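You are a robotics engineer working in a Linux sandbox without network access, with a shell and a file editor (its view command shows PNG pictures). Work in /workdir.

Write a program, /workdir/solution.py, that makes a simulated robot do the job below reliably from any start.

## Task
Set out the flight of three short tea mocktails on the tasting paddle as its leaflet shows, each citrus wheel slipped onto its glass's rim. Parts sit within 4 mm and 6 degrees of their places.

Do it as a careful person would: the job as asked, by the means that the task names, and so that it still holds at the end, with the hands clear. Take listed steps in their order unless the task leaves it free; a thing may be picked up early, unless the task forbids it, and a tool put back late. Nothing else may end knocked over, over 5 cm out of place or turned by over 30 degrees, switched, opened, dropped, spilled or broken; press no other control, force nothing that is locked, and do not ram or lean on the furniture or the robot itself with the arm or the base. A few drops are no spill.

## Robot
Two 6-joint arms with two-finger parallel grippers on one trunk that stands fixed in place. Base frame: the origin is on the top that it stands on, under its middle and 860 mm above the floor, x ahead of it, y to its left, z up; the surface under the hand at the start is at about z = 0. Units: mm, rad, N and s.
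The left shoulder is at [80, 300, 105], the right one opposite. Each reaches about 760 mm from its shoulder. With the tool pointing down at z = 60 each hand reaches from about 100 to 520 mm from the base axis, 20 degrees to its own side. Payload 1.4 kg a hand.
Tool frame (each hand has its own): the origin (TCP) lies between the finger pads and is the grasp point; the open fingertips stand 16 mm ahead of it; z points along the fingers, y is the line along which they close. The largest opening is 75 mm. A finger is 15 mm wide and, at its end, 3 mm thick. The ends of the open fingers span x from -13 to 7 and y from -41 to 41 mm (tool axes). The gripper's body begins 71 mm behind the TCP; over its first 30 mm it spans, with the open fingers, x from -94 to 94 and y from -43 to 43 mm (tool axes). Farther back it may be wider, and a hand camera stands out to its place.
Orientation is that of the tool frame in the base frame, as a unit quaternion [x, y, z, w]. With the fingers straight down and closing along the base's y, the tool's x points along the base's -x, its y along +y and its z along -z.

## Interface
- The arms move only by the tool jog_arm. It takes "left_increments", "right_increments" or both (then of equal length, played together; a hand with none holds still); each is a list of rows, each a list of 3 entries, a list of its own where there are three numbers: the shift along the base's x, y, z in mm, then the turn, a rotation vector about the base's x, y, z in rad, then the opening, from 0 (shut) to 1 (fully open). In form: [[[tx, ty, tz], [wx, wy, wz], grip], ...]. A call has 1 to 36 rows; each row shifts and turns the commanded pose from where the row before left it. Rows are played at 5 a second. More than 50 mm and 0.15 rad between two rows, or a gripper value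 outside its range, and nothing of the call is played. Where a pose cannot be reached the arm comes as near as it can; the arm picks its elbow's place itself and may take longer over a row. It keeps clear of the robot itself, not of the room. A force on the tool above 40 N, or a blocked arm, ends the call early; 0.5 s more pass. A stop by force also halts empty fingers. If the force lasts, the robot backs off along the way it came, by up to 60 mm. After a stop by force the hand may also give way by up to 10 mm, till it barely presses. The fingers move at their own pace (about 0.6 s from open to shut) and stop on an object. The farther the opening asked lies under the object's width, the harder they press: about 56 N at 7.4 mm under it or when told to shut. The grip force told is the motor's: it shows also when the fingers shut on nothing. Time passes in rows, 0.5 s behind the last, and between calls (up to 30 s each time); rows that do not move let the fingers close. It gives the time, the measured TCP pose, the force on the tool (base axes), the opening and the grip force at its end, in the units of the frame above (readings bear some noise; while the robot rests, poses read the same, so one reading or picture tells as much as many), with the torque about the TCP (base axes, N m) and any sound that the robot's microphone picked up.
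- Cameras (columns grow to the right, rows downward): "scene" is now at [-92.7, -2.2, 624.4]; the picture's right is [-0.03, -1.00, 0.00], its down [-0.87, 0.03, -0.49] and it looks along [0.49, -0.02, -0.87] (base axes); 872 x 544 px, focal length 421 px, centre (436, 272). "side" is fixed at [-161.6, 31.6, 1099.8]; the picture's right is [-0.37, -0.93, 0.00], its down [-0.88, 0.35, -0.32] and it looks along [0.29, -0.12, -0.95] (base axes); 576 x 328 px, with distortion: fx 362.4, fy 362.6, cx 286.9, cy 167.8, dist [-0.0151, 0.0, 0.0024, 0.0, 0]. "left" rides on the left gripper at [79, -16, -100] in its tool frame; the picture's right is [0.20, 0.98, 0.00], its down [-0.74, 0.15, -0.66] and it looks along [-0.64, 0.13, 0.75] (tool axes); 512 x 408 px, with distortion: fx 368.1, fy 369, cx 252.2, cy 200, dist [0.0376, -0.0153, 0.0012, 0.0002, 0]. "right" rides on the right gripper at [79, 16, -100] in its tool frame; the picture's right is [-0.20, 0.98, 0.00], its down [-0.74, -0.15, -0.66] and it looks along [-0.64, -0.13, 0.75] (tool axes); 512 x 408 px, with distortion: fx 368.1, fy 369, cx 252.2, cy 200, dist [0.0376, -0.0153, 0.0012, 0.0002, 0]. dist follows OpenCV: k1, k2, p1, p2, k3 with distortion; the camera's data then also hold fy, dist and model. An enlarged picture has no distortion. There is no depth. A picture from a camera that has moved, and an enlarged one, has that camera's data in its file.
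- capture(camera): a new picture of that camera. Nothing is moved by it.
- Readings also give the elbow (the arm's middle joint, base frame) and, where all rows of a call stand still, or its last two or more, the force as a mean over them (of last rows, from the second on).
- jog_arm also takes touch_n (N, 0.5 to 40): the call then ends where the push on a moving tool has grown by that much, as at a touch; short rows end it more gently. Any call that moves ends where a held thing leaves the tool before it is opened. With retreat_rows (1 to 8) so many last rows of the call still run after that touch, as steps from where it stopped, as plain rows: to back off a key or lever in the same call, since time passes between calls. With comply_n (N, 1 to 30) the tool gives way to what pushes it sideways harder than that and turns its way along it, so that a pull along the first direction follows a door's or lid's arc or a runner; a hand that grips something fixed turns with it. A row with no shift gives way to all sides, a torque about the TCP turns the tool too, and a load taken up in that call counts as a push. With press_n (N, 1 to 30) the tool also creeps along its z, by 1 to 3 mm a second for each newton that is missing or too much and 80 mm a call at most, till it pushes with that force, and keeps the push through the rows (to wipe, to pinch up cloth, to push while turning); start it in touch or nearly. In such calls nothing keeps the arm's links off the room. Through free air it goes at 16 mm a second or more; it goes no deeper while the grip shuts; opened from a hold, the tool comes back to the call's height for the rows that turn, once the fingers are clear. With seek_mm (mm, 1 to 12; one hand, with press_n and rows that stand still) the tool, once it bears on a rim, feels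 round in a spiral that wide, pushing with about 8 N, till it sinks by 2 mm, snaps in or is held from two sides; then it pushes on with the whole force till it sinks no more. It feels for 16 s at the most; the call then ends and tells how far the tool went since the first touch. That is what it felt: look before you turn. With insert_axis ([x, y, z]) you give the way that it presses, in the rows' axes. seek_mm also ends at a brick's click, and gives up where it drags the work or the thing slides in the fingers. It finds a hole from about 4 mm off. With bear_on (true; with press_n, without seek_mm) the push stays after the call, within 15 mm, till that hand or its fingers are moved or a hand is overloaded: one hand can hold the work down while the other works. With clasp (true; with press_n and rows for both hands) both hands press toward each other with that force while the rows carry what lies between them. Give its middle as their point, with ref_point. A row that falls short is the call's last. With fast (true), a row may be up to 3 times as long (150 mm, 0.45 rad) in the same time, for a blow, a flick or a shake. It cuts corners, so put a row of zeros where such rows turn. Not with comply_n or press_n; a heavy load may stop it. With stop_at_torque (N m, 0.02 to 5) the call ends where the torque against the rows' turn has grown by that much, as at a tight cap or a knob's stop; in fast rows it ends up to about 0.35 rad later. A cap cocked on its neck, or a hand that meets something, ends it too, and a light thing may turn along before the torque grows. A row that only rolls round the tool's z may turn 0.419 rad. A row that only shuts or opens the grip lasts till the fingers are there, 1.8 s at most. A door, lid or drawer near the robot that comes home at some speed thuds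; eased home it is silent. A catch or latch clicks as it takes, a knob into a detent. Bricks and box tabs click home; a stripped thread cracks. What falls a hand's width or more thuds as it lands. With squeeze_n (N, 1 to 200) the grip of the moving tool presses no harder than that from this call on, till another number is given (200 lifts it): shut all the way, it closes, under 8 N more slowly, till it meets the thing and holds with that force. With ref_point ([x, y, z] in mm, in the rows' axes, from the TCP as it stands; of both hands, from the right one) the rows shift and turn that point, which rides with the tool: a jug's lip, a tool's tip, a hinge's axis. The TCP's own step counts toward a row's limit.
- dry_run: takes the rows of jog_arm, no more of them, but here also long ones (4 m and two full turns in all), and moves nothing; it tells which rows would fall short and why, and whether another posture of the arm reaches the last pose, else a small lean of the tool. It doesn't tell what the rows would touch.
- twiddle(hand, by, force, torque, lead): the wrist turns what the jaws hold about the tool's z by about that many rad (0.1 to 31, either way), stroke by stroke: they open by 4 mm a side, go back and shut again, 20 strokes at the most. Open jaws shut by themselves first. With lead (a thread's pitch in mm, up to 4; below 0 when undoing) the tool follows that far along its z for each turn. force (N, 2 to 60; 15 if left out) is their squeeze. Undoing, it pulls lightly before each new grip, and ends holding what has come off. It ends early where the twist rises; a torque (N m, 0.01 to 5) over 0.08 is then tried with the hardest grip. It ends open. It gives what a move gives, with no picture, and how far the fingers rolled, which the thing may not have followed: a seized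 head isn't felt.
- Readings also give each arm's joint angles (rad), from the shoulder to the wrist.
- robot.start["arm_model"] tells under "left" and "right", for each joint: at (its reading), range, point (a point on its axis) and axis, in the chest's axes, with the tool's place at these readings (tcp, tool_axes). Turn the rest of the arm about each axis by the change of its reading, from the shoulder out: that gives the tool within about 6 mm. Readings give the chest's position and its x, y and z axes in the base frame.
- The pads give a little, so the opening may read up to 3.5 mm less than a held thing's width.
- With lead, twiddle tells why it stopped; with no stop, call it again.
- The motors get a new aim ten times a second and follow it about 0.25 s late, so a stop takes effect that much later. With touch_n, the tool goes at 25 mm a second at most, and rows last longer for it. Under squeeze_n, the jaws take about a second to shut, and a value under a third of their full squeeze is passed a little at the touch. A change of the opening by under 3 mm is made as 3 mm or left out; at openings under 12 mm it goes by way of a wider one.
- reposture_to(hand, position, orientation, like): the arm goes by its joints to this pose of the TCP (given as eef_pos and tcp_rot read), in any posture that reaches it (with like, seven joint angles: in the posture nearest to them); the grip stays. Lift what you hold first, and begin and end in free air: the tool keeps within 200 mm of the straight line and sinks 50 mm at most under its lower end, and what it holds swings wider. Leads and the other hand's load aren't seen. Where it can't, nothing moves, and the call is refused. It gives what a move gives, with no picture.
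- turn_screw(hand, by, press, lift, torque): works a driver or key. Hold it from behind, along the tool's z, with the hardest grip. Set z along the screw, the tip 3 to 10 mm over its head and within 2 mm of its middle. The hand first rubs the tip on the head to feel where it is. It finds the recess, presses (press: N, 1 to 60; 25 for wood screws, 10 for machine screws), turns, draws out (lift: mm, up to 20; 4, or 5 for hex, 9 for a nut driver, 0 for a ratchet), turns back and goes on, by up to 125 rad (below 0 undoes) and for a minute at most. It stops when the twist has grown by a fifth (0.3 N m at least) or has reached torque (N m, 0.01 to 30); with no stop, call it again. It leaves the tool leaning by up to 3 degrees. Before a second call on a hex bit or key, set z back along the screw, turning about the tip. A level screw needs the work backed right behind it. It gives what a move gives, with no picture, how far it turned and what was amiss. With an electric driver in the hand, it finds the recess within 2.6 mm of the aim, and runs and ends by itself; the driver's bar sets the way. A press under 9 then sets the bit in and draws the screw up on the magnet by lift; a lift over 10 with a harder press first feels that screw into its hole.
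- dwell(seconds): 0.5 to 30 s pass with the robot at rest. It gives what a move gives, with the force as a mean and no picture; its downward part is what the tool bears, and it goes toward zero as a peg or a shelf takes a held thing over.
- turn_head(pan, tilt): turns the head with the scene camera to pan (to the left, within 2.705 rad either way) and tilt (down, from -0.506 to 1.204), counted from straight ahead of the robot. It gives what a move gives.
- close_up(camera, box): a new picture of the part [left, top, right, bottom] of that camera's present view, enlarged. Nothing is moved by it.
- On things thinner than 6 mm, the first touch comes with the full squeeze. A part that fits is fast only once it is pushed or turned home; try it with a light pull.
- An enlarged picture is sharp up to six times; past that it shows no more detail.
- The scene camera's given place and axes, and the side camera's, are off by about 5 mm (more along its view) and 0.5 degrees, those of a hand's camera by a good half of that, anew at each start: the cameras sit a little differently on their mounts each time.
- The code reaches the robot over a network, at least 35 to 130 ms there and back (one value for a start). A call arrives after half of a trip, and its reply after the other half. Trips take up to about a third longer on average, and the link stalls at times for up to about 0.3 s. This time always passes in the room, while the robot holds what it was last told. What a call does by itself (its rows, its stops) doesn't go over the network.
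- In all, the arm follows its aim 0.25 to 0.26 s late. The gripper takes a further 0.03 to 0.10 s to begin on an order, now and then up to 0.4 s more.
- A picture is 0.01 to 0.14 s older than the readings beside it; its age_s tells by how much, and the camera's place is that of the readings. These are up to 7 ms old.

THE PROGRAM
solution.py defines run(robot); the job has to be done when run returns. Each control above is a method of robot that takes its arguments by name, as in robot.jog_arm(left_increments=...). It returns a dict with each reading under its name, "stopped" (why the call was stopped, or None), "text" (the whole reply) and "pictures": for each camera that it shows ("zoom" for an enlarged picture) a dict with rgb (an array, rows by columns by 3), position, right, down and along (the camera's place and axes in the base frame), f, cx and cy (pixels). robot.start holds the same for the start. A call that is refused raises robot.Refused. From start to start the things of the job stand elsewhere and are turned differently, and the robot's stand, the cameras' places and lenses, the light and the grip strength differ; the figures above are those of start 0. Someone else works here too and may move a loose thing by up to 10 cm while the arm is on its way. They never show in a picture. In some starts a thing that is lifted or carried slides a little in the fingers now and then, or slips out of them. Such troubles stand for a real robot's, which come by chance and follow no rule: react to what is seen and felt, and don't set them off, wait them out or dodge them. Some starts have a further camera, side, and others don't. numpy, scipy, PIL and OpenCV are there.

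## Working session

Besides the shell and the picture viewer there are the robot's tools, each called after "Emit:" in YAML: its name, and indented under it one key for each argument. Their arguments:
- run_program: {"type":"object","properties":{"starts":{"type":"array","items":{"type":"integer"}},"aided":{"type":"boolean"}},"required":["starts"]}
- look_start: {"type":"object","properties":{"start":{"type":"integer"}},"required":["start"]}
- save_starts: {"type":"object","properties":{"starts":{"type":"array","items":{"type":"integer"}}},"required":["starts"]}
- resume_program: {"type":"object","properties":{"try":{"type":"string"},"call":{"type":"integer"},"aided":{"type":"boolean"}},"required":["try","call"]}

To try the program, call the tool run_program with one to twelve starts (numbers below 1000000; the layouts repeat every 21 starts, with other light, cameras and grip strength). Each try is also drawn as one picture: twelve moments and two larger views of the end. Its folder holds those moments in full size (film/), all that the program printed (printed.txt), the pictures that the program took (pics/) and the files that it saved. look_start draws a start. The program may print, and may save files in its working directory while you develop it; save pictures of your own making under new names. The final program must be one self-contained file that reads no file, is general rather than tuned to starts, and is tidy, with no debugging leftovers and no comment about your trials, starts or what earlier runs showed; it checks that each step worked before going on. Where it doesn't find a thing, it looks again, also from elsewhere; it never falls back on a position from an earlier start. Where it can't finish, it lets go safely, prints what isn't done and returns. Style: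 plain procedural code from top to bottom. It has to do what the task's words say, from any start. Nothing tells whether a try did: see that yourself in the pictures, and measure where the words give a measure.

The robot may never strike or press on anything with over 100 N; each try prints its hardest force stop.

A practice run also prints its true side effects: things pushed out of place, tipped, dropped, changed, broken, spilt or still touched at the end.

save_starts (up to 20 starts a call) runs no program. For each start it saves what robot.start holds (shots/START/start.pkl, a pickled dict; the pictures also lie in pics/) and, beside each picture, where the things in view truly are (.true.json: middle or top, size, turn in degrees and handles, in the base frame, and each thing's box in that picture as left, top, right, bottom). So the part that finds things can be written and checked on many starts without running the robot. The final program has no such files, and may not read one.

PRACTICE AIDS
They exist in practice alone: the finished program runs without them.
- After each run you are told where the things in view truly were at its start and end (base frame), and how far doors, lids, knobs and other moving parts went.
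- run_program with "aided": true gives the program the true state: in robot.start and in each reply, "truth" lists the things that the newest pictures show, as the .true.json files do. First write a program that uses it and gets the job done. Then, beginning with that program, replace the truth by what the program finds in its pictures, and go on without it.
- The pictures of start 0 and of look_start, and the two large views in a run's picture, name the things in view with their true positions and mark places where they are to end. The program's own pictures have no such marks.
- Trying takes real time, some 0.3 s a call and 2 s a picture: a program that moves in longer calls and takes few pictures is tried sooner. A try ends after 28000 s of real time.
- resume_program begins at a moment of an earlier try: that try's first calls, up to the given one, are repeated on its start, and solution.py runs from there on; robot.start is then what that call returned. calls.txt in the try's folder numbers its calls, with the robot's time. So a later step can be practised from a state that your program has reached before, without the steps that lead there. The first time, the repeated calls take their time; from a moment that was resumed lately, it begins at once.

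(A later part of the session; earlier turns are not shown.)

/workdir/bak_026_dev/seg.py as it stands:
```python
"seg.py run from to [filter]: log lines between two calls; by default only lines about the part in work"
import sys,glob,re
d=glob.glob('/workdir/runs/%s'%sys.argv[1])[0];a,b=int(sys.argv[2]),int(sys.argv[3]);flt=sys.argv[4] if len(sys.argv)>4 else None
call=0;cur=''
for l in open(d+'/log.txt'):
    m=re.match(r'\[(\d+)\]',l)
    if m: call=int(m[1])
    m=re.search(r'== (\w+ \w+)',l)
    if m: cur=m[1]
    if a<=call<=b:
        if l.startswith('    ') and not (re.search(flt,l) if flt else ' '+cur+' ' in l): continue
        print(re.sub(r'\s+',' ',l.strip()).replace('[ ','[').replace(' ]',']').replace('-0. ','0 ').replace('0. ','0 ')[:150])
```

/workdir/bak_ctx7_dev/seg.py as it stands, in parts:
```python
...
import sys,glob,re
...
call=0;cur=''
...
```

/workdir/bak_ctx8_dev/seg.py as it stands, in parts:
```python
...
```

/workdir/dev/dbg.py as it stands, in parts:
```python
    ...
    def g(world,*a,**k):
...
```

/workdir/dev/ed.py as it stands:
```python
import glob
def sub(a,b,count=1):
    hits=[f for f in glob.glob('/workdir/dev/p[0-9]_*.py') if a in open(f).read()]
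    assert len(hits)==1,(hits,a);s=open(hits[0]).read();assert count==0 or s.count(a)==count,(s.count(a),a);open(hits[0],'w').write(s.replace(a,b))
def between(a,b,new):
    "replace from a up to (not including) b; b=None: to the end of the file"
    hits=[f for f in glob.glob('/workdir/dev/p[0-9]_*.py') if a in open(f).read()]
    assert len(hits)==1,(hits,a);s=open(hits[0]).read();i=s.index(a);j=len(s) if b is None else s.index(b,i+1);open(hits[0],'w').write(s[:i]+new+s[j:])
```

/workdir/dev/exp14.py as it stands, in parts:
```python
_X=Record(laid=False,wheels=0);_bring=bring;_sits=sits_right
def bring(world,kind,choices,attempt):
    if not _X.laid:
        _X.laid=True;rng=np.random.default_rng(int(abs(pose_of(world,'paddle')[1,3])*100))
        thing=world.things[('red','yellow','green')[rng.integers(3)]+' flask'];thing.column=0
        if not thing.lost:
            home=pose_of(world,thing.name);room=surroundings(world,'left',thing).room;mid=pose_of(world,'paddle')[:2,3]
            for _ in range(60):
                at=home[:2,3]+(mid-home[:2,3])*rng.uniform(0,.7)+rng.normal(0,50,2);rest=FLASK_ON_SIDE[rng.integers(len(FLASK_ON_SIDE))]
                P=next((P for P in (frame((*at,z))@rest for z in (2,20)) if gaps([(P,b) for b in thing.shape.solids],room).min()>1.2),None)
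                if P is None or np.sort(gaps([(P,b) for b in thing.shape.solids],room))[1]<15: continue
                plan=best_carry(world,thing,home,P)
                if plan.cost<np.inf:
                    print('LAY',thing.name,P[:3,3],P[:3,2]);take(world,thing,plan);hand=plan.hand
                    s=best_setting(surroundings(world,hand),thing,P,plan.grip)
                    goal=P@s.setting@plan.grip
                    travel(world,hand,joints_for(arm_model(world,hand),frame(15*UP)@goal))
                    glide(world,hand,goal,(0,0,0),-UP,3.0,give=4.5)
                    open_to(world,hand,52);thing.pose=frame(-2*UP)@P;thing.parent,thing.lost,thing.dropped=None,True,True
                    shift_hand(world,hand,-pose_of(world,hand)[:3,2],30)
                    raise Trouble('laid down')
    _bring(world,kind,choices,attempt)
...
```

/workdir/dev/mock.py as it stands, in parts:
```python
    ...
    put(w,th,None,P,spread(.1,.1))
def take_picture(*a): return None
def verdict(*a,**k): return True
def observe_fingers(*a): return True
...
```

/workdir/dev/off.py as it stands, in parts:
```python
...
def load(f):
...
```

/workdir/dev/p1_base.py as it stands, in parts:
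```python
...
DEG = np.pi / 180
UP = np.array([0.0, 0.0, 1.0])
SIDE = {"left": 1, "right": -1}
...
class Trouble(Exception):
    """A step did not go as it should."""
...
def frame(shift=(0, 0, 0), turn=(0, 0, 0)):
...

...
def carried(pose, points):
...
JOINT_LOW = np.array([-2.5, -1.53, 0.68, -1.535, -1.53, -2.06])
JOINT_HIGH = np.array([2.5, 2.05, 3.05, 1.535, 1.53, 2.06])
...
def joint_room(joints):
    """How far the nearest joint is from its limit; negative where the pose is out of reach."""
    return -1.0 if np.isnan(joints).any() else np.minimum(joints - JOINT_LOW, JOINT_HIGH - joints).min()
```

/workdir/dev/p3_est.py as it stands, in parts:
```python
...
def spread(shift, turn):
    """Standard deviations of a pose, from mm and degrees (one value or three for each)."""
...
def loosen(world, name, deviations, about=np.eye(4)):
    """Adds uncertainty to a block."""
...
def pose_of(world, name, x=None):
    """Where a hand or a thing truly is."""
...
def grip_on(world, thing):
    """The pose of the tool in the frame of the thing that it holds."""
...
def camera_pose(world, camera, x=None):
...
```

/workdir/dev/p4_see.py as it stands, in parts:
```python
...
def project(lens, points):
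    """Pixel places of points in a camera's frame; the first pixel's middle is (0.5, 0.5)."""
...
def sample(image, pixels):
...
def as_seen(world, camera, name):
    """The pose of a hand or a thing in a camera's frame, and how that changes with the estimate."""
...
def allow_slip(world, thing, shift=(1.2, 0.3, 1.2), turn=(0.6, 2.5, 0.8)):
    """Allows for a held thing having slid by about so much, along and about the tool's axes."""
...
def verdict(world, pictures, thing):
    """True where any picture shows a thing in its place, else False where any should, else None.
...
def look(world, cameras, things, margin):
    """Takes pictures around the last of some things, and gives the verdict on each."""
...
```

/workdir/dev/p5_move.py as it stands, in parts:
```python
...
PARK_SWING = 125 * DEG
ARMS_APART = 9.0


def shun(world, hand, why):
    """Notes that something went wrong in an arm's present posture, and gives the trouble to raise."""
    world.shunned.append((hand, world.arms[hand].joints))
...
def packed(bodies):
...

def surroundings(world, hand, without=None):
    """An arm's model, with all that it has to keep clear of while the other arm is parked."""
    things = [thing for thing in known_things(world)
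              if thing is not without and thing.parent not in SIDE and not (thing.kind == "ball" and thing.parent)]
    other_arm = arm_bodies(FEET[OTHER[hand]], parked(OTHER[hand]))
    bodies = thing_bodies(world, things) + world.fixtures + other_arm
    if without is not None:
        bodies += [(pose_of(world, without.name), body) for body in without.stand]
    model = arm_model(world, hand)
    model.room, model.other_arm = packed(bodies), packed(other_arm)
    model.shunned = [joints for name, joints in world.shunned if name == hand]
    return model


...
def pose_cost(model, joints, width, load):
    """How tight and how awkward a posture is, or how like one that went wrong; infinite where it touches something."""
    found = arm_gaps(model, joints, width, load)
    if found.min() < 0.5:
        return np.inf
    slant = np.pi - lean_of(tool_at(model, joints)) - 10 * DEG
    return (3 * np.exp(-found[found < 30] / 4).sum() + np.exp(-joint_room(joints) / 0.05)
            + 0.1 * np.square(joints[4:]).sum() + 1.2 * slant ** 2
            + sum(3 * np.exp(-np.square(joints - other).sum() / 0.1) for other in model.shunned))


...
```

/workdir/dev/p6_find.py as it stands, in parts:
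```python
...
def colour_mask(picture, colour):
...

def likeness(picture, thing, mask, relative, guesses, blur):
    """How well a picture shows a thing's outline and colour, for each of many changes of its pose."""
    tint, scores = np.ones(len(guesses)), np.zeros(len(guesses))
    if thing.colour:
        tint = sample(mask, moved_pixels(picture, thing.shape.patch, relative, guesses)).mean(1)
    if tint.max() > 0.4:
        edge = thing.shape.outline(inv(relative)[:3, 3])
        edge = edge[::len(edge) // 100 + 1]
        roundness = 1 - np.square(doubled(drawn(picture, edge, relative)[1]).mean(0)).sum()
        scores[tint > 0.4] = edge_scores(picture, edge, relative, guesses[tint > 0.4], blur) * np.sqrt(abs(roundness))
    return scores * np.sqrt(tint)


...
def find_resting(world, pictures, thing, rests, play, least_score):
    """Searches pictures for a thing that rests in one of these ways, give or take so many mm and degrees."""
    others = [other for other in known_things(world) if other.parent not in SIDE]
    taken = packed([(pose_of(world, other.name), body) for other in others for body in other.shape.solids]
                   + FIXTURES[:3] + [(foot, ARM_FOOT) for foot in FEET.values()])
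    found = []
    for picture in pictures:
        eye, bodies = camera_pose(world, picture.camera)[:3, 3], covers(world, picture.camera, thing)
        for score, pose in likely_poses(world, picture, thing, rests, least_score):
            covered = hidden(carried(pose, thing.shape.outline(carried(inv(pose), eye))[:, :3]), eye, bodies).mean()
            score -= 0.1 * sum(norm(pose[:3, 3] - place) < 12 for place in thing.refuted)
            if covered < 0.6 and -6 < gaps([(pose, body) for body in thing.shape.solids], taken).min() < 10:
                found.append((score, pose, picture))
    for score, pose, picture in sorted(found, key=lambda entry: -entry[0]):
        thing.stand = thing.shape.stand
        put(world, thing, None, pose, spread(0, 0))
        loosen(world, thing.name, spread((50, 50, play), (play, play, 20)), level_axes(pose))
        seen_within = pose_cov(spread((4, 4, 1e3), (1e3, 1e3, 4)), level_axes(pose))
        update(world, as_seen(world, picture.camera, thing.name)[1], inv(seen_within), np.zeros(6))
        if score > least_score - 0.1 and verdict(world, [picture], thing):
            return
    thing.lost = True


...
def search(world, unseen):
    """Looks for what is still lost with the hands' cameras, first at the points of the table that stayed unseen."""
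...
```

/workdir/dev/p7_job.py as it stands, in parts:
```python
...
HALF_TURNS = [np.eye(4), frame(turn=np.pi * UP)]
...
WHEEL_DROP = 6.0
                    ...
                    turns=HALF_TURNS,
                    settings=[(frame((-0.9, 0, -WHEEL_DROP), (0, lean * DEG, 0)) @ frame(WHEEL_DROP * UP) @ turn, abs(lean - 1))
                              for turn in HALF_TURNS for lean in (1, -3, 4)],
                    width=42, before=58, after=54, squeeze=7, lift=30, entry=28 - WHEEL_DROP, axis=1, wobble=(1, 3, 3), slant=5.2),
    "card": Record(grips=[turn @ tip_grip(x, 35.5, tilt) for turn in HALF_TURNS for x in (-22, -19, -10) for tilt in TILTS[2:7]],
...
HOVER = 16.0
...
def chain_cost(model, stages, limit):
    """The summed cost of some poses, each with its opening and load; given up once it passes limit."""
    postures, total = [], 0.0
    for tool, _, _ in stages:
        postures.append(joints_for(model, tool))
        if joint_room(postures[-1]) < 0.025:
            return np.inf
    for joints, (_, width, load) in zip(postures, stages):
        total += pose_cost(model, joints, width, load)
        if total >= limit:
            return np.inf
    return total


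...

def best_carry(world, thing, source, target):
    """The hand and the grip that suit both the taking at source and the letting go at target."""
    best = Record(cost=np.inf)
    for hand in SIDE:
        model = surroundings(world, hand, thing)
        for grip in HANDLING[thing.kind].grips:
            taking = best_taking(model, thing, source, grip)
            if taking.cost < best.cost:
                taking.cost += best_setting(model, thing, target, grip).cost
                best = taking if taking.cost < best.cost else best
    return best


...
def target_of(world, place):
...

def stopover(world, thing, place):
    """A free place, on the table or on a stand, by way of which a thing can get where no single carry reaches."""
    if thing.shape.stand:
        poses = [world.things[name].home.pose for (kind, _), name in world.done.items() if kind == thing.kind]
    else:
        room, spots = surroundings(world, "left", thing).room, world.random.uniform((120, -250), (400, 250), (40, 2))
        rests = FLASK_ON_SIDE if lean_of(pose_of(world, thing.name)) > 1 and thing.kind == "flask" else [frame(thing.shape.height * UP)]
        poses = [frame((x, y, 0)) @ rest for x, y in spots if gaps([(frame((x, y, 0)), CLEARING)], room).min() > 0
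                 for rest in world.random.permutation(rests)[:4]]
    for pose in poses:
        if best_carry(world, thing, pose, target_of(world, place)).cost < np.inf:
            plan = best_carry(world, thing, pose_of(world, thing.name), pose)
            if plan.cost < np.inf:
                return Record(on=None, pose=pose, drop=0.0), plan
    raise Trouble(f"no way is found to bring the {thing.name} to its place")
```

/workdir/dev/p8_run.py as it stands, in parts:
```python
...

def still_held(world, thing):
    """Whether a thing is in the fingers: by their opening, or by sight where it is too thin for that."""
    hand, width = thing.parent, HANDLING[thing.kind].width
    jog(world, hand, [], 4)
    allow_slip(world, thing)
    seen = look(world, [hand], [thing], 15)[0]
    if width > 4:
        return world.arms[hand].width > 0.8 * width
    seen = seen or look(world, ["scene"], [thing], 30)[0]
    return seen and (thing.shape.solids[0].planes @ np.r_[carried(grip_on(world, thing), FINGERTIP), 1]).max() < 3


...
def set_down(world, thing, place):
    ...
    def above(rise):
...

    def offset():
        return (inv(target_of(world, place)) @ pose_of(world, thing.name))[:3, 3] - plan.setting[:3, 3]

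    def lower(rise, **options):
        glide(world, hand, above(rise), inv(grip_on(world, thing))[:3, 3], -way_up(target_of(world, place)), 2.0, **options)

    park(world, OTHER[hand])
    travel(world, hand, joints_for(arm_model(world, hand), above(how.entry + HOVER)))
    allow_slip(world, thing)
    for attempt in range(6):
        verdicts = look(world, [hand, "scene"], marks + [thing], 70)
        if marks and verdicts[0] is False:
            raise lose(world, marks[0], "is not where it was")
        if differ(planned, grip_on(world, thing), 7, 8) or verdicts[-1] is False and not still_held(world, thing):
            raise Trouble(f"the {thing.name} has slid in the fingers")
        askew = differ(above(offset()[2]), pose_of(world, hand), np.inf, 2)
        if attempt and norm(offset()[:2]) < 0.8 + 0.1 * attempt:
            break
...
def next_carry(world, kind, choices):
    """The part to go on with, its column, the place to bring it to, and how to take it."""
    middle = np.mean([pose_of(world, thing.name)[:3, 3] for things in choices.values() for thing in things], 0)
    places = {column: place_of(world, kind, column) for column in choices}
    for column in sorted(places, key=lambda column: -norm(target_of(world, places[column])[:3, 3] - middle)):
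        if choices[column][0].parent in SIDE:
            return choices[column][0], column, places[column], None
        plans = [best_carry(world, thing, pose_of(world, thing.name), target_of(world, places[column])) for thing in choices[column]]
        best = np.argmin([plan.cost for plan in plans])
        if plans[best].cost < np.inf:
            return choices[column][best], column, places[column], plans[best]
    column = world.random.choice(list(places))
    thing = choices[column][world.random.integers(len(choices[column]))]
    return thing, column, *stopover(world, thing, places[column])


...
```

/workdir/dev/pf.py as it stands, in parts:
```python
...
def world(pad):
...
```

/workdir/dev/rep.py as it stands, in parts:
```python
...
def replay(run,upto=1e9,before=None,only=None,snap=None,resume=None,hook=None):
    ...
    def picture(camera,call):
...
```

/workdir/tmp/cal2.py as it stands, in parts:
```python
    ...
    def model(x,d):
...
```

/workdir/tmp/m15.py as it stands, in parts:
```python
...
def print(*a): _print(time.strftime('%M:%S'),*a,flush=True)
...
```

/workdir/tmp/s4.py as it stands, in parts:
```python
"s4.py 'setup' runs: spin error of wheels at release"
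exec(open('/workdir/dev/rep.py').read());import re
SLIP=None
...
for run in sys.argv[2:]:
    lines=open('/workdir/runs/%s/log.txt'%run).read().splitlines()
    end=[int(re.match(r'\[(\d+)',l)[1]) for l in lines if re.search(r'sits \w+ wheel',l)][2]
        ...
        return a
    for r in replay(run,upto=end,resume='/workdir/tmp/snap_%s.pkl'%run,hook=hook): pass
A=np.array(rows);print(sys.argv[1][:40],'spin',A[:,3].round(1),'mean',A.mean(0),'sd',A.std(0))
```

View /workdir/tmp/a.png

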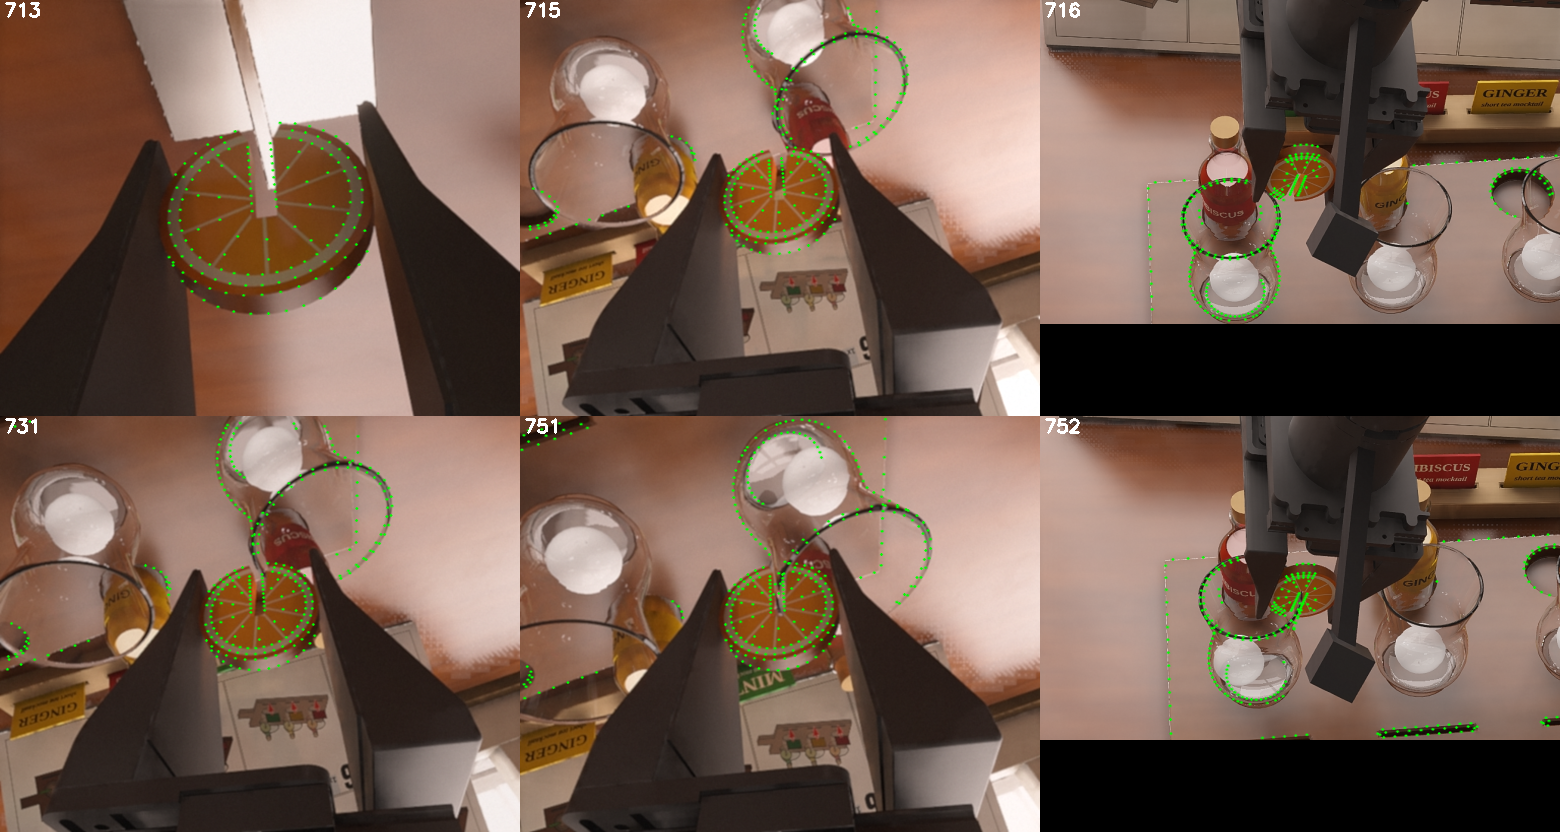

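```bash
cd /workdir; grep -n -B1 -A12 "GLASS_" dev/p2_shapes.py | sed -n 1,60p; cat > tmp/w2.py <<'E'
import sys,glob,pickle,re,numpy as np
for d in sorted(sum([glob.glob('/workdir/runs/%s*'%a) for a in sys.argv[1:]],[])):
    L=pickle.load(open(d+'/log.pkl','rb'));txt=open(d+'/log.txt').read();out=[]
    for a,name in re.findall(r'\[(\d+)\]\s+release (\w+ wheel)',txt):
        a=int(a);rows=[];gt=[]
        for i in range(a-22,a+1):
            if L[i][0]!='jog_arm': continue
            T=L[i][2]['truth'];w=[t for t in T if t['name']==name];G=[t for t in T if t['name'].endswith('glass')]
            if not w or not G: continue
            w=w[0];g=min(G,key=lambda g:np.linalg.norm(np.subtract(g['centre'],w['centre'])));v=np.subtract(w['centre'],g['centre']);r=np.hypot(*v[:2]);z=v[2]+45
            if r>45 or z>112: continue
            rows.append((r-(27+(z-86.4)*np.tan(np.radians(13))),w['tilt'],z));gt.append(g['tilt'])
        if len(rows)>2:
            R=np.array(rows);o=R[:,0].mean();t=R[:,1].mean();out.append('%+.1f m%+.1f l%d g%d'%(o,o-16*np.radians(t-13),round(t),max(gt)))
    print(d[-11:],' | '.join(out))
E
python3 tmp/w2.py 026 027
```

```text
85-FLASK_WELL = Record(y=48.7, radius=19.6, floor=8.0)
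86:GLASS_WELL = Record(y=-17.7, radius=20.6, floor=12.0)
87-SLOT = Record(y=-63.9, half_length=28.8, half_width=1.3, floor=8.0)
88-
89-
90-def paddle_outline(eye):
91-    top, low = PADDLE_TOP, PADDLE_TOP - CHAMFER
92-    corners = [(-155, -78, top), (155, -78, top), (155, 78, top), (-155, 78, top)]
93-    rows = [line(corners[k - 1], corners[k], 10) for k in range(4)]
94-    for x in COLUMNS:
95:        for well in (FLASK_WELL, GLASS_WELL):
96-            centre, mouth = (x, well.y), well.radius + CHAMFER
97-            rows.append(circle(mouth, top, 24, centre))
98-            rows.append(seen_in_hollow(circle(well.radius, low, 24, centre), eye,
99-                                       lambda at: norm(at[:, :2] - centre, axis=1) < mouth - 1.2))
100-        for rim, z in ((CHAMFER, top), (0, low)):
101-            a, b = SLOT.half_length + rim, SLOT.half_width + rim
102-            corners = np.array([(-a, -b, z), (a, -b, z), (a, b, z), (-a, b, z)]) + (x, SLOT.y, 0)
103-            edge = np.vstack([line(corners[k - 1], corners[k], 7) for k in range(4)])
104-            half = np.array([SLOT.half_length, SLOT.half_width]) + CHAMFER + (0.1 if rim else -1.0)
105-            rows.append(seen_in_hollow(edge, eye, lambda at: (abs(at[:, :2] - (x, SLOT.y)) < half).all(1)))
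106-    return np.vstack(rows)
107-
--
115-
116:GLASS_WALL = CubicSpline((10, 16, 26, 37, 48, 58, 72, 89), (19.8, 25.5, 28.5, 27.0, 24.3, 23.0, 24.7, 28.5), bc_type="natural")
117:GLASS_PROFILE = [(GLASS_WALL(z), z) for z in np.arange(10, 89, 0.5)]
118-
119-
120-def glass_outline(eye):
121:    return np.vstack([circle(28.8, 90, 40), circle(27.0, 90, 40), flanks(GLASS_PROFILE, eye, 3.0),
122-                      circle(18.8, 9.9, 40), near_arc(19.8, 0.3, eye)])
123-
124-
125-def ball_outline(eye):
126-    distance = norm(eye)
127-    across = unit(np.cross(eye, [1, 0.1, 0]))
128-    axes = np.array([across, np.cross(eye / distance, across), eye / distance])
129-    edge = circle(15 * np.sqrt(1 - (15 / distance) ** 2), 15 ** 2 / distance, 40)
130-    return np.c_[edge[:, :3] @ axes, edge[:, 3:] @ axes]
131-
132-
133-# The share of its width that a wheel keeps between the fingers.
026_start23 -0.6 m-0.4 l12 g0 | -0.1 m-0.4 l14 g0 | -0.4 m-1.0 l15 g0
026_start33 -1.0 m-1.6 l15 g0 | -0.5 m-0.8 l14 g0 | -1.2 m-1.8 l15 g0
026_start34 -0.1 m-0.7 l15 g0 | -0.7 m-1.0 l14 g0 | -0.5 m-1.0 l15 g0
026_start35 -1.2 m-1.7 l15 g0 | -0.7 m-0.7 l13 g0 | -1.1 m-1.1 l13 g0
026_start36 +1.0 m+1.0 l13 g0 | -0.5 m-1.0 l15 g0 | -0.7 m-0.7 l13 g0
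026_start38 -0.9 m-1.5 l15 g0 | -0.4 m-1.0 l15 g0 | +0.8 m+0.3 l15 g0
026_start39 +2.3 m+0.4 l20 g0 | -0.7 m-1.1 l14 g0 | -1.5 m-1.8 l14 g0
026_start40 -0.0 m-0.3 l14 g0 | +0.5 m-0.1 l15 g0 | -0.7 m-1.1 l14 g0
027_start42 -0.6 m-1.2 l15 g0 | -1.0 m-1.6 l15 g0 | -0.4 m-0.9 l15 g0 | +0.0 m-0.5 l15 g0
027_start43 -0.5 m-0.2 l12 g0 | -0.8 m-1.3 l15 g0 | -1.1 m-1.9 l16 g0 | -1.3 m-0.7 l11 g0
027_start44 -1.2 m-0.6 l11 g0 | -0.5 m-1.0 l15 g0 | -0.3 m-1.1 l16 g0 | -0.4 m-1.3 l16 g0
027_start45 -0.1 m-2.1 l20 g1 | -0.2 m-0.8 l15 g0 | -0.8 m-1.5 l16 g0 | -1.0 m-1.8 l16 g0
027_start46 +0.2 m+0.2 l13 g0
027_start47 -0.4 m-1.0 l15 g0 | -0.2 m-1.1 l16 g0 | -0.4 m-1.2 l16 g0 | -0.5 m-0.2 l12 g0
027_start48 -0.2 m-1.1 l16 g0 | -0.3 m-0.9 l15 g0 | -0.8 m-1.6 l16 g0 | -0.1 m+0.2 l12 g0
027_start49 +1.0 m+0.3 l15 g0 | -0.1 m-0.7 l15 g0 | -0.8 m-1.7 l16 g0 | -0.7 m-0.4 l12 g0
027_start50 
027_start51 -0.1 m-0.9 l16 g0 | +0.1 m+0.1 l13 g0 | -1.1 m-1.9 l16 g0 | -0.9 m-0.6 l12 g0
```

```bash
cd /workdir; export OMP_NUM_THREADS=1 OPENBLAS_NUM_THREADS=1; cat > tmp/s5.py <<'E'
"spin found in the tight look after the lift, when the estimate is first put off by some degrees"
exec(open('/workdir/dev/rep.py').read());import re
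out=[]
for run in sys.argv[1:]:
    lines=open('/workdir/runs/%s/log.txt'%run).read().splitlines()
    end=[int(re.match(r'\[(\d+)',l)[1]) for l in lines if re.search(r'release \w+ wheel',l)][2]
    def before(w,pics,th):
        if th.kind=='wheel' and th.parent in SIDE and len(pics)==1 and pose_of(w,th.name)[2,3]<80:
            x,cov=w.x.copy(),w.cov.copy();row=[]
            for off in (0,3,-6,6,10,-10):
                w.x,w.cov=x.copy(),cov.copy();w.x[w.blocks[th.name][4]]+=off*DEG
                loosen(w,th.name,spread(0,(4,0,0)),grip_on(w,th));verdict(w,pics,th);row.append(np.arcsin(-pose_of(w,th.name)[2,0])/DEG)
            w.x,w.cov=x,cov;print(run[-2:],th.name[:5],np.array(row).round(1))
    for r in replay(run,upto=end,resume='/workdir/tmp/snap_%s.pkl'%run,before=before): pass
E
python3 tmp/s5.py 027_start45 027_start42 027_start43 > tmp/o1 & python3 tmp/s5.py 027_start44 027_start47 027_start48 > tmp/o2; wait; cat tmp/o1 tmp/o2
```

```text
45 orang [ 0.2  0.3 -0.1  0.4  0.5 -0.5]
45 lemon [ 0.6  0.8  0.4  1.   1.2 -2.4]
45 lime  [ 0.1  0.1  0.   0.1  0.1 -0. ]
42 orang [0.4 0.5 0.4 0.5 0.6 0.4]
42 lemon [ 0.1  0.3 -0.3  0.5  0.4 -2.3]
42 lime  [0.7 0.6 0.6 0.7 0.7 0.6]
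43 orang [ 0.2  0.5 -0.1  0.6  0.6 -0.1]
43 lemon [-0.  -0.  -0.  -0.   0.  -0.1]
43 lime  [0.3 0.4 0.3 0.4 0.5 0.2]
44 orang [0.3 0.3 0.1 0.4 0.5 0. ]
44 lemon [0.4 0.5 0.2 0.6 0.9 0. ]
44 lime  [0.2 0.2 0.1 0.3 0.3 0. ]
47 orang [ 0.   0.1 -0.1  0.1  0.2 -0.1]
47 lemon [0.6 0.7 0.5 0.8 0.9 0.4]
47 lime  [-0.2 -0.2 -0.3 -0.2 -0.2 -0.3]
48 orang [ 0.   0.1 -0.   0.1  0.1 -2.1]
48 lemon [ 0.1  0.2 -0.1  0.3  0.4 -0.2]
48 lime  [-0.   0.  -0.1  0.   0.  -0.1]
```

```bash
cd /workdir; export OMP_NUM_THREADS=1 OPENBLAS_NUM_THREADS=1; cat > tmp/h1.py <<'E'
exec(open('/workdir/dev/rep.py').read());import re
KC={'flask':('red','yellow','green'),'card':('red','yellow','green'),'wheel':('orange','lemon','lime')}
for run in sys.argv[1:]:
    run=os.path.basename(run);got={}
    try:
      for r in replay(run,upto=14):
        th=r.thing
        if th.kind in KC and r.ok and r.truth and r.truth['name']==th.name and th.name not in got:
            w=r.w;pic=r.pics[0];rel=inv(camera_pose(w,pic.camera))@r.pose;px=project(pic,carried(rel,th.shape.patch))[None]
            hsv=cv2.cvtColor(cv2.blur(pic.rgb.astype('f4')/255,(3,3)),cv2.COLOR_RGB2HSV);hsv[...,0]=(hsv[...,0]+60)%360-60
            v=cv2.remap(hsv,(px-.5).astype('f4'),None,cv2.INTER_NEAREST)[0]
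            got[th.name]=(np.median(v[:,0]),[sample(colour_mask(pic,c),px).mean() for c in KC[th.kind]])
    except Exception as e: print(run,'ERR',repr(e)[:60]);continue
    s=''
    for k in KC:
        s+=' | '+' '.join('%3.0f'%got[c+' '+k][0] if c+' '+k in got else '  -' for c in KC[k])
    amb=['%s %s'%(n,np.round(t,1)) for n,(h,t) in got.items() if np.sort(t)[-2]>0.25 or t[KC[n.split()[1]].index(n.split()[0])]<0.6]
    print(run[:3],run[9:].rjust(2),s,'; '.join(amb))
E
python3 tmp/h1.py runs/023_* runs/026_* > tmp/o1 2>&1 & python3 tmp/h1.py runs/022_* runs/027_* > tmp/o2 2>&1; wait; cat tmp/o1 tmp/o2 | cut -c1-170
```

```text
023  1  |   -   -   - |   -   -   - |  27  49  89 
023 11  |   -   -   - |   -   -   - |  25  48  88 
023 12  |   -   -   - |   -   -   - |  27  51  95 
023 13  |   -   -   - |   -   -   - |  27  51  90 
023 14  |   -   -   - |   -   -   - |  28  52  91 
023 15  |   -   -   - |   -   -   - |  27  49  84 
023 16  |   -   -   - |   -   -   - |  25  48  90 
023 17  |   -   -   - |   -   -   - |  27  48  85 
023 18  |   -   -   - |   -   -   - |  27  48  79 
023 19  |   -   -   - |   -   -   - |  26  50  90 
023 28  |   -   -   - |   -   -   - |  26  46  82 
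023 29  |   -   -   - |   -   -   - |  28  48  88 
026 23  |   -   -   - |   -   -   - |  24  48  88 
026 33  |   -   -   - |   -   -   - |  26  47  84 
026 34  |   -   -   - |   -   -   - |  24  45  84 
026 35  |   -   -   - |   -   -   - |  24  47  87 
026 36  |   -   -   - |   -   -   - |  26  48  85 
026 38  |   -   -   - |   -   -   - |  24  45  83 
026 39  |   -   -   - |   -   -   - |  25  48  88 
026 40  |   -   -   - |   -   -   - |  25  47  84 
022  0  |   -   -   - |   -   -   - |  26  47  85 
022  1  |   -   -   - |   -   -   - |  26  49  90 
022 10  |   -   -   - |   -   -   - |  26  47  74 
022 11  |   -   -   - |   -   -   - |  24  49  86 
022  2  |   -   -   - |   -   -   - |  25  45  83 
022  3  |   -   -   - |   -   -   - |  28  53  93 
022  4  |   -   -   - |   -   -   - |  25  48  84 
022  5  |   -   -   - |   -   -   - |  27  47  78 
022  6  |   -   -   - |   -   -   - |  23  46  86 
022  7  |   -   -   - |   -   -   - |  26  46  82 
022  8  |   -   -   - |   -   -   - |  26  47  80 
022  9  |   -   -   - |   -   -   - |  24  45  81 
027 42  |   -   -   - |   -   -   - |  27  51  95 
027 43  |   -   -   - |   -   -   - |  26  45  83 
027 44  |   -   -   - |   -   -   - |  27  47  86 
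027 45  |   -   -   - |   -   -   - |  25  49  84 
027 46  |   -   -   - |   -   -   - |  26  47  78 
027 47  |   -   -   - |   -   -   - |  25  46  85 
027 48  |   -   -   - |   -   -   - |  25  46  83 
027 49  |   -   -   - |   -   -   - |  26  48  90 
027 50  |   -   -   - |   -   -   - |  26  51  95 
027 51  |   -   -   - |   -   -   - |  29  49  84 
```

```bash
cd /workdir; export OMP_NUM_THREADS=1 OPENBLAS_NUM_THREADS=1; PYTHONPATH=dev python3 - <<'E'
from ed import *
sub('''    """How far the nearest joint is from its limit; negative where the pose is out of reach."""
    return -1.0 if np.isnan(joints).any() else np.minimum(joints - JOINT_LOW, JOINT_HIGH - joints).min()
''','''    """How far the nearest joint is from its limit; negative where the pose is out of reach.

    The elbow counts half, since near its limit it adds little to the reach.
    """
    rooms = np.minimum(joints - JOINT_LOW, JOINT_HIGH - joints) * (1, 1, 0.5, 1, 1, 1)
    return -1.0 if np.isnan(joints).any() else rooms.min()
''')
sub('''ARMS_APART = 9.0
''','''ARMS_APART = 9.0
# What a posture has to keep from the joints' limits (rad) and from things (mm). A plan asks for
# more than the move itself, since a thing never sits in the fingers quite as it was planned.
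AMPLE, SCANT, BARE = Record(room=0.055, gap=1.0), Record(room=0.015, gap=0.5), Record(room=0.005, gap=-0.5)
''')
sub('''def surroundings(world, hand, without=None):''','''def surroundings(world, hand, without=None, margins=BARE):''')
sub('''    model.room, model.other_arm = packed(bodies), packed(other_arm)
''','''    model.room, model.other_arm, model.margins = packed(bodies), packed(other_arm), margins
''')
sub("    if found.min() < 0.5:\n","    if found.min() < model.margins.gap:\n")
sub("        if joint_room(postures[-1]) < 0.025:","        if joint_room(postures[-1]) < model.margins.room:")
sub("def best_carry(world, thing, source, target):","def best_carry(world, thing, source, target, margins):")
sub("        model = surroundings(world, hand, thing)\n        for grip","        model = surroundings(world, hand, thing, margins)\n        for grip")
sub('''def stopover(world, thing, place):
    """A free place, on the table or on a stand, by way of which a thing can get where no single carry reaches."""
''','''def stopover(world, thing, place, margins):
    """A free place, on the table or on a stand, by way of which a thing can get where no single carry reaches.

    Gives that place and the plan for the carry to it, or None.
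    """
''')
sub('''        if best_carry(world, thing, pose, target_of(world, place)).cost < np.inf:
            plan = best_carry(world, thing, pose_of(world, thing.name), pose)
''','''        if best_carry(world, thing, pose, target_of(world, place), margins).cost < np.inf:
            plan = best_carry(world, thing, pose_of(world, thing.name), pose, margins)
''')
sub('''    raise Trouble(f"no way is found to bring the {thing.name} to its place")
''','''    return None
''')
between("    for column in sorted(places, key=","def bring(",'''    columns = sorted(places, key=lambda column: -norm(target_of(world, places[column])[:3, 3] - middle))
    for margins in (AMPLE, SCANT):
        for column in columns:
            things, target = choices[column], target_of(world, places[column])
            if things[0].parent in SIDE:
                return things[0], column, places[column], None
            plans = [best_carry(world, thing, pose_of(world, thing.name), target, margins) for thing in things]
            best = np.argmin([plan.cost for plan in plans])
            if plans[best].cost < np.inf:
                return things[best], column, places[column], plans[best]
        column = world.random.choice(columns)
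        thing = world.random.choice(choices[column])
        detour = stopover(world, thing, places[column], margins)
        if detour:
            return thing, column, *detour
    raise Trouble(f"no way is found to bring the {thing.name} to its place")


''')
# wheel
sub("for turn in HALF_TURNS for lean in (1, -3, 4)],\n                    width=42,","for turn in HALF_TURNS for lean in (0, -2.5, 2.5)],\n                    width=40,")
sub("frame((-0.9, 0, -WHEEL_DROP), (0, lean * DEG, 0)) @ frame(WHEEL_DROP * UP) @ turn, abs(lean - 1))","frame((-0.6, 0, -WHEEL_DROP), (0, lean * DEG, 0)) @ frame(WHEEL_DROP * UP) @ turn, abs(lean))")
sub('''def still_held(world, thing):
''','''def look_in_hand(world, thing):
    """Takes a close look at how a thing sits in the fingers; a wheel can also have rolled between them."""
    allow_slip(world, thing, turn=(4 if thing.kind == "wheel" else 0.6, 2.5, 0.8))
    return look(world, [thing.parent], [thing], 15)[0]


def still_held(world, thing):
''')
sub('''    allow_slip(world, thing)
    seen = look(world, [hand], [thing], 15)[0]
''','''    seen = look_in_hand(world, thing)
''')
sub('''above(how.entry + HOVER)))
    allow_slip(world, thing)
''','''above(how.entry + HOVER)))
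    look_in_hand(world, thing)
''')
sub('''def likeness(picture, thing, mask, relative, guesses, blur):''','''def has_colour(world, picture, thing):
    """Whether a picture shows a thing's colour where the thing is thought to be."""
    pixels = project(picture, carried(as_seen(world, picture.camera, thing.name)[0], thing.shape.patch))
    return sample(colour_mask(picture, thing.colour), pixels[None]).mean() > 0.3


def likeness(picture, thing, mask, relative, guesses, blur):''')
sub('''        if score > least_score - 0.1 and verdict(world, [picture], thing):
''','''        if score > least_score - 0.1 and verdict(world, [picture], thing) and (not thing.colour or has_colour(world, picture, thing)):
''')
E
sed -n 1,22p dev/p1_base.py; (python3 dev/mock.py 0 1 2 3 4 5 6 7 8 9 > tmp/o1 2>&1 & python3 dev/mock.py 10 11 12 13 14 15 16 17 18 19 > tmp/o2 2>&1; wait) ; cat tmp/o1 tmp/o2 | cut -c1-330
```

```text
"""Sets out the flight of three tea mocktails on the tasting paddle, in the leaflet's order.

The outline of every part is known. Outlines are fitted to enlarged pictures, and each fit
updates one common estimate of where the parts, the cameras and the soft arms truly are.
Each part is taken with a grasp that keeps clear of its neighbours, lined up over its place
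by sight, lowered, let go and looked at again. Units are mm, rad and N.
"""
from contextlib import suppress
from types import SimpleNamespace as Record

import cv2
import numpy as np
from numpy.linalg import inv, norm
from scipy.interpolate import CubicSpline
from scipy.spatial import ConvexHull
from scipy.spatial.transform import Rotation

DEG = np.pi / 180
UP = np.array([0.0, 0.0, 1.0])
SIDE = {"left": 1, "right": -1}
OTHER = {"left": "right", "right": "left"}

0 f0L0/1 (5s) f1R10/0 f2R10/0 g2L20/1 g1L10/1 g0L10/0 b2R10/20 b1L5/20 b0L5/20 w0R10/6 w1R20/15 w2R10/2 c0L41/9l1 c2R41/8l1 c1R27/12l1 73s 677
1 f0R10/0 f1R10/0 f2R10/0 g2R0/1 (20s) g1L20/1 g0L10/0 b2R5/20 b1L5/21 b0L10/20 w0R10/6 w1R10/6 w2R10/2 c2R34/10l1 c0L41/8l1 c1R27/12l1 72s 674
2 f0R15/2 f1R10/0 f2R15/1 g2L20/1 g1L10/0 g0L10/0 b2R5/20 b1L5/20 b0L10/20 w0R10/6 w1R10/6 w2R10/2 c0L41/9l1 c1R27/12l1 c2R41/8l1 47s 672
3 f0R10/0 f1R10/0 f2R10/0 g2R10/1 g1L20/1 g0L10/0 b2R5/20 b1L5/20 b0L10/20 w0R10/6 w1R0/6 w2R10/2 c0L41/8l1 c2R41/9l1 c1R27/12l1 47s 670
4 f0L10/0 f1R27/1 f2R10/0 g2L10/0 g1L10/0 g0L10/0 b2L5/20 b1L5/20 b0L5/20 w0R13/15 w1R10/7 w2R10/2 c2L20/14l2 c0L41/10l0 c1R34/14l2 52s 673
5 f0R42/5 f1R10/0 f2R10/0 g2L10/0 g1L10/0 g0L0/1 b2L5/20 b1L5/20 b0L37/24 w0R10/7 w1R10/6 w2R10/2 c0L41/9l1 c2R41/8l1 c1R27/12l1 55s 673
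6 f0L27/1 f1R10/0 f2R10/0 g2R10/0 g1L10/0 g0L10/0 b2L5/20 b1L35/23 b0L35/23 w0R10/6 w1R0/6 w2R10/2 c0L41/9l1 c2R41/8l1 c1R27/12l1 52s 671
7 f0R42/7 f1R20/0 f2R10/0 g2L10/0 g1L20/1 g0L10/0 b2L5/20 b0L5/20 b1L5/20 w0R20/7 w1R10/6 w2R10/2 c2L20/14l2 c0L41/9l1 c1R27/11l1 55s 672
8 f0R10/0 f1R10/0 f2R10/0 g2L34/2 g1L20/1 g0L10/0 b2R5/20 b1L5/20 b0R13/22 w0R10/6 w1R10/6 w2R10/2 c0R27/13l2 c1R27/12l1 c2R41/9l1 65s 669
9 f0R10/0 f1R10/0 f2R10/0 g2R27/1 g1L20/1 g0L10/0 b2R5/20 b1L5/20 b0L5/20 w0R10/6 w1R10/6 w2R10/2 c2R34/9l1 c0L41/8l1 c1R27/12l1 55s 672
10 f0R10/0 f1R10/0 f2R10/0 g2R20/0 g1L20/1 g0L10/0 b2R5/20 b1L10/20 b0L10/20 w0R10/6 w1R10/6 w2R10/2 c0L41/8l1 c2R34/9l1 c1R27/12l1 50s 671
11 f0L34/2 f1L15/2 f2R10/0 g2L10/0 g1L10/0 g0L10/1 b2L5/20 b1L5/20 b0L25/20 w0R34/10 w1R10/6 w2R10/2 c0L41/10l1 c2R41/8l1 c1R27/12l1 50s 674
12 f0R20/1 f1R10/0 f2R10/0 g2R20/0 g1L10/0 g0L10/0 b2R5/20 b1L10/20 b0L20/20 w0R10/6 w1R0/6 w2R10/2 c2R41/9l1 c0L41/8l1 c1R27/12l1 49s 671
13 f0R20/0 f1R10/0 f2R15/1 g2L20/1 g1L10/0 g0L10/0 b2R5/20 b1L5/20 b0L20/21 w0R10/6 w1R0/6 w2R10/2 c0L41/9l1 c2R41/8l1 c1R27/12l1 48s 675
14 f2R10/0 f1R10/0 f0R10/0 g0L41/4 g1L27/1 g2L10/0 b0R5/20 b1R40/22 b2L20/20 w2R20/10 w1R13/8 w0R10/6 c0R10/17l3 c1R20/55l2F c2L41/48l1F 39s 671
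15 f0L20/1 f1R20/1 f2R10/0 g2L10/0 g1L20/1 g0L10/1 b2L5/20 b1L5/20 b0L5/20 w0R27/8 w1R10/6 w2R10/2 c0L41/10l1 c2L20/14l2 c1R27/12l1 47s 676
16 f0R10/0 f1R10/0 f2R10/0 g2R34/2 g1L20/1 g0L0/2 b2R5/20 b1L5/20 b0L10/20 w0R10/7 w1R10/6 w2R10/2 c0L41/9l1 c2R41/9l1 c1R27/12l1 53s 669
17 f0R20/0 f1R10/0 f2R10/0 g2R10/0 g1L10/0 g0L10/0 b2L5/20 b1L10/20 b0L20/20 w0R10/6 w1R10/6 w2R10/2 c0L41/9l1 c2R41/8l1 c1R27/12l1 56s 668
18 f0R41/3 f1R20/1 f2L10/1 g2L10/0 g1L10/0 g0L10/0 b2L5/20 b1L5/20 b0L20/21 w0R15/12 w1R10/6 w2R10/2 c2L20/14l2 c0L41/9l1 c1R34/14l2 58s 670
19 f0R41/3 f1R27/2 f2R10/0 g2L10/0 g1L10/0 g0L10/0 b2L5/20 b1L5/20 b0L5/20 w0R15/13 w1R10/6 w2R10/2 c2L10/15l3 c0L34/10l1 c1R27/12l1 49s 669
```

```bash
cd /workdir; ls runs | grep -E "start(14|35)$"; python3 - <<'E'
import glob,os,cv2,numpy as np
fs=sorted(glob.glob('/workdir/runs/026_start35/pics/*.png'),key=lambda f:int(os.path.basename(f).split('_')[0]))
ims=[cv2.imread(f) for f in fs[-3:]]
ims=[cv2.resize(i,(520,i.shape[0]*520//i.shape[1])) for i in ims]
cv2.imwrite('/workdir/tmp/a.png',np.hstack(ims))
E
```

```text
003_start14
023_start14
026_start35
```

View /workdir/tmp/a.png

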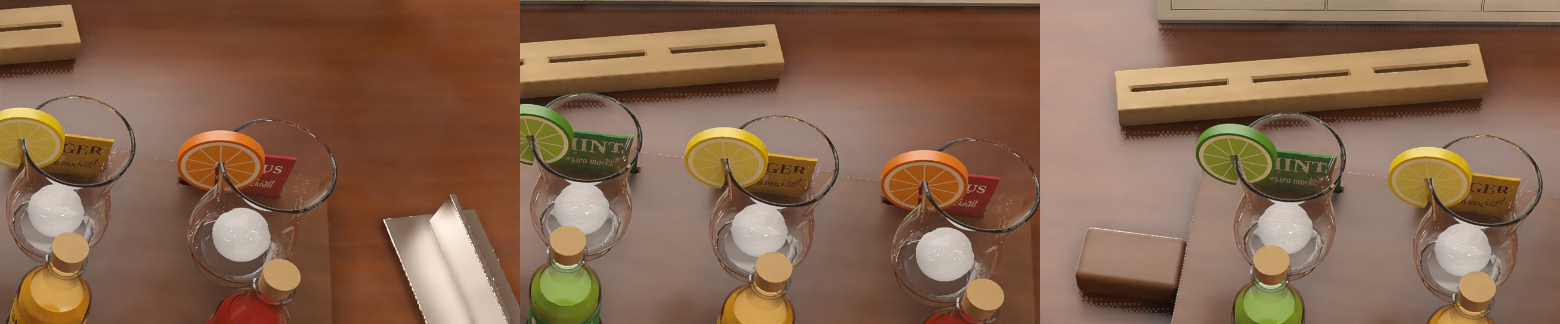

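```bash
cd /workdir; grep "release .* card" runs/026_start35/log.txt | cut -c1-100; python3 - <<'E'
import pickle
L=pickle.load(open('/workdir/runs/026_start35/log.pkl','rb'))
for i in (0,-1):
    T=[r['truth'] for n,k,r in L if len(r.get('truth',[]))>12][i]
    print([(t['name'],t['yaw']) for t in T if 'card' in t['name'] or 'paddle' in t['name']])
E
```

```text
[985]   release red card [0.3 0.4 1.2 3.2 0.6 0.6] grip [23.7  0.2 35.1]
[1047]   release red card [ 0.2 -0.3  1.2  0.9 -0.6 -0.1] grip [-22.8  -0.3  37.2]
[1127]   release yellow card [ 1.  -0.1  0.4  3.4 -1.3  0.3] grip [-23.6   0.5  38.7]
[1193]   release yellow card [ 1.2  0.3 -0.2  1.9 -1.4  0.4] grip [22.8 -0.4 33.9]
[1265]   release green card [  0.9   0.4   0.3   0.9  -3.1 179.6] grip [-21.8  -0.2  36.4]
[('tasting paddle', 81.0), ('red name card', -85.0), ('yellow name card', -85.0), ('green name card', -85.0)]
[('tasting paddle', 81.0), ('red name card', 81.0), ('yellow name card', 81.0), ('green name card', -99.0)]
```

```bash
cd /workdir; python3 dev/seg.py 027_start47 660 690 xxx | cut -c1-130; python3 dev/seg.py 027_start50 200 240 'flask' | cut -c1-130| tail -24; python3 - <<'E'
import pickle,numpy as np
for s,c in ((47,676),(50,675),(44,58),(50,233)):
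    L=pickle.load(open('/workdir/runs/027_start%d/log.pkl'%s,'rb'));n,k,r=L[c]
    h='left' if 'left_increments' in k else 'right'
    print(s,c,len(k[h+'_increments']),r['stopped'],{a:b for a,b in r.items() if 'reach' in a},r[h+'_eef_pos'],r[h+'_joint angles'],'from',L[c-1][2].get(h+'_joint angles'))
E
```

```text
[660] travel right [131.5 192.5 56.9] miss [-0.7 3. 1.6]
[667] glide 0.7 0.6 in 6
[676] Trying again: the right arm was stopped: right hand out of reach, approached as far as the arm can.
[688] glide -0.4 0.2 in 12
[688] == ball 15 0 right 25.9 tilt 28 t 881.6
[690] travel right [117. 181.6 147.5] miss [-1. -1.2 2.5]
[207] glide -0.0 0.8 in 8
r red flask 0.44/127 [-0.3 0.5 0.8 -0.1 0 -0.] err [-1.5 -5.4 0.2] tilt 0/0.1
s red flask 0.41/73 [0.2 -0.1 0.1 -0.1 -0.2 -0.] err [-1.5 -5.4 0.4] tilt 0/0.3
[209] sits red flask True [-0.1 -0.4 0.9 0.2 0.2 -30.]
[209] == yellow flask 1 right 5.1 tilt 48 t None
[212] travel right [170.8 -433.1 146.6] miss [-0.2 -1.3 0.8]
r yellow flask NO 0.25/140 [0.6 0.2 -3.5 0.1 0.5 -0.] err [-2.6 -6.8 0.4] tilt 90/89.5
s yellow flask 0.58/14 [0.2 -0.4 -2.2 0.3 0.1 -0.] err [-3.8 -4.9 0.1] tilt 90/89.6
[215] travel right [175.3 -441.7 55.] miss [-0.5 2.5 2.3]
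r yellow flask 0.27/170 [-1.6 -0.2 -0.8 -1. -0.1 -0.] err [-3.5 -4.4 1.1] tilt 90/89.5
[223] glide -1.2 0.3 in 7
r yellow flask 0.29/170 [-0.4 0.3 -0.8 0 0.4 -0.1] err [-3.5 -4.2 1.] tilt 90/89.7
[232] glide 0.6 0.5 in 8
[233] Trying again: the right arm was stopped: stopped in row 1 (right hand): the force on the tool passed its limit at 40 N (the 
47 676 1 None {'right hand out of reach, approached as far as the arm can': "row 1 (row 1: the arm would meet the robot's body; short by 3.0 mm and 0.0 rad)"} [152.9, 199.8, 10.8] [1.342, 0.639, 0.0, 1.501, 0.452, 1.314, -0.468] from [1.342, 0.637, 0.0, 1.501, 0.452, 1.314, -0.468]
50 675 1 None {'right hand out of reach, approached as far as the arm can': "row 1 (row 1: the arm would meet the robot's body; short by 4.0 mm and 0.0 rad)"} [79.4, -1.1, 60.1] [1.358, 0.312, 0.0, 1.749, 1.105, 1.335, 0.122] from [1.358, 0.314, 0.0, 1.747, 1.108, 1.335, 0.122]
44 58 1 None {'left hand out of reach, approached as far as the arm can': "row 1 (row 1: the arm would meet the robot's body; short by 3.0 mm and 0.0 rad)"} [138.0, -239.7, 68.2] [1.26, 0.726, 0.0, 1.223, 0.62, 0.815, -0.834] from [1.26, 0.726, 0.0, 1.223, 0.621, 0.815, -0.834]
50 233 6 stopped in row 1 (right hand): the force on the tool passed its limit at 40 N (the readings are from after the stop); the commanded pose is now the measured one {} [168.7, -420.4, 15.0] [-1.047, 0.49, 0.0, 2.018, 1.293, 1.426, 0.227] from [-1.051, 0.489, 0.0, 2.026, 1.281, 1.435, 0.222]
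```

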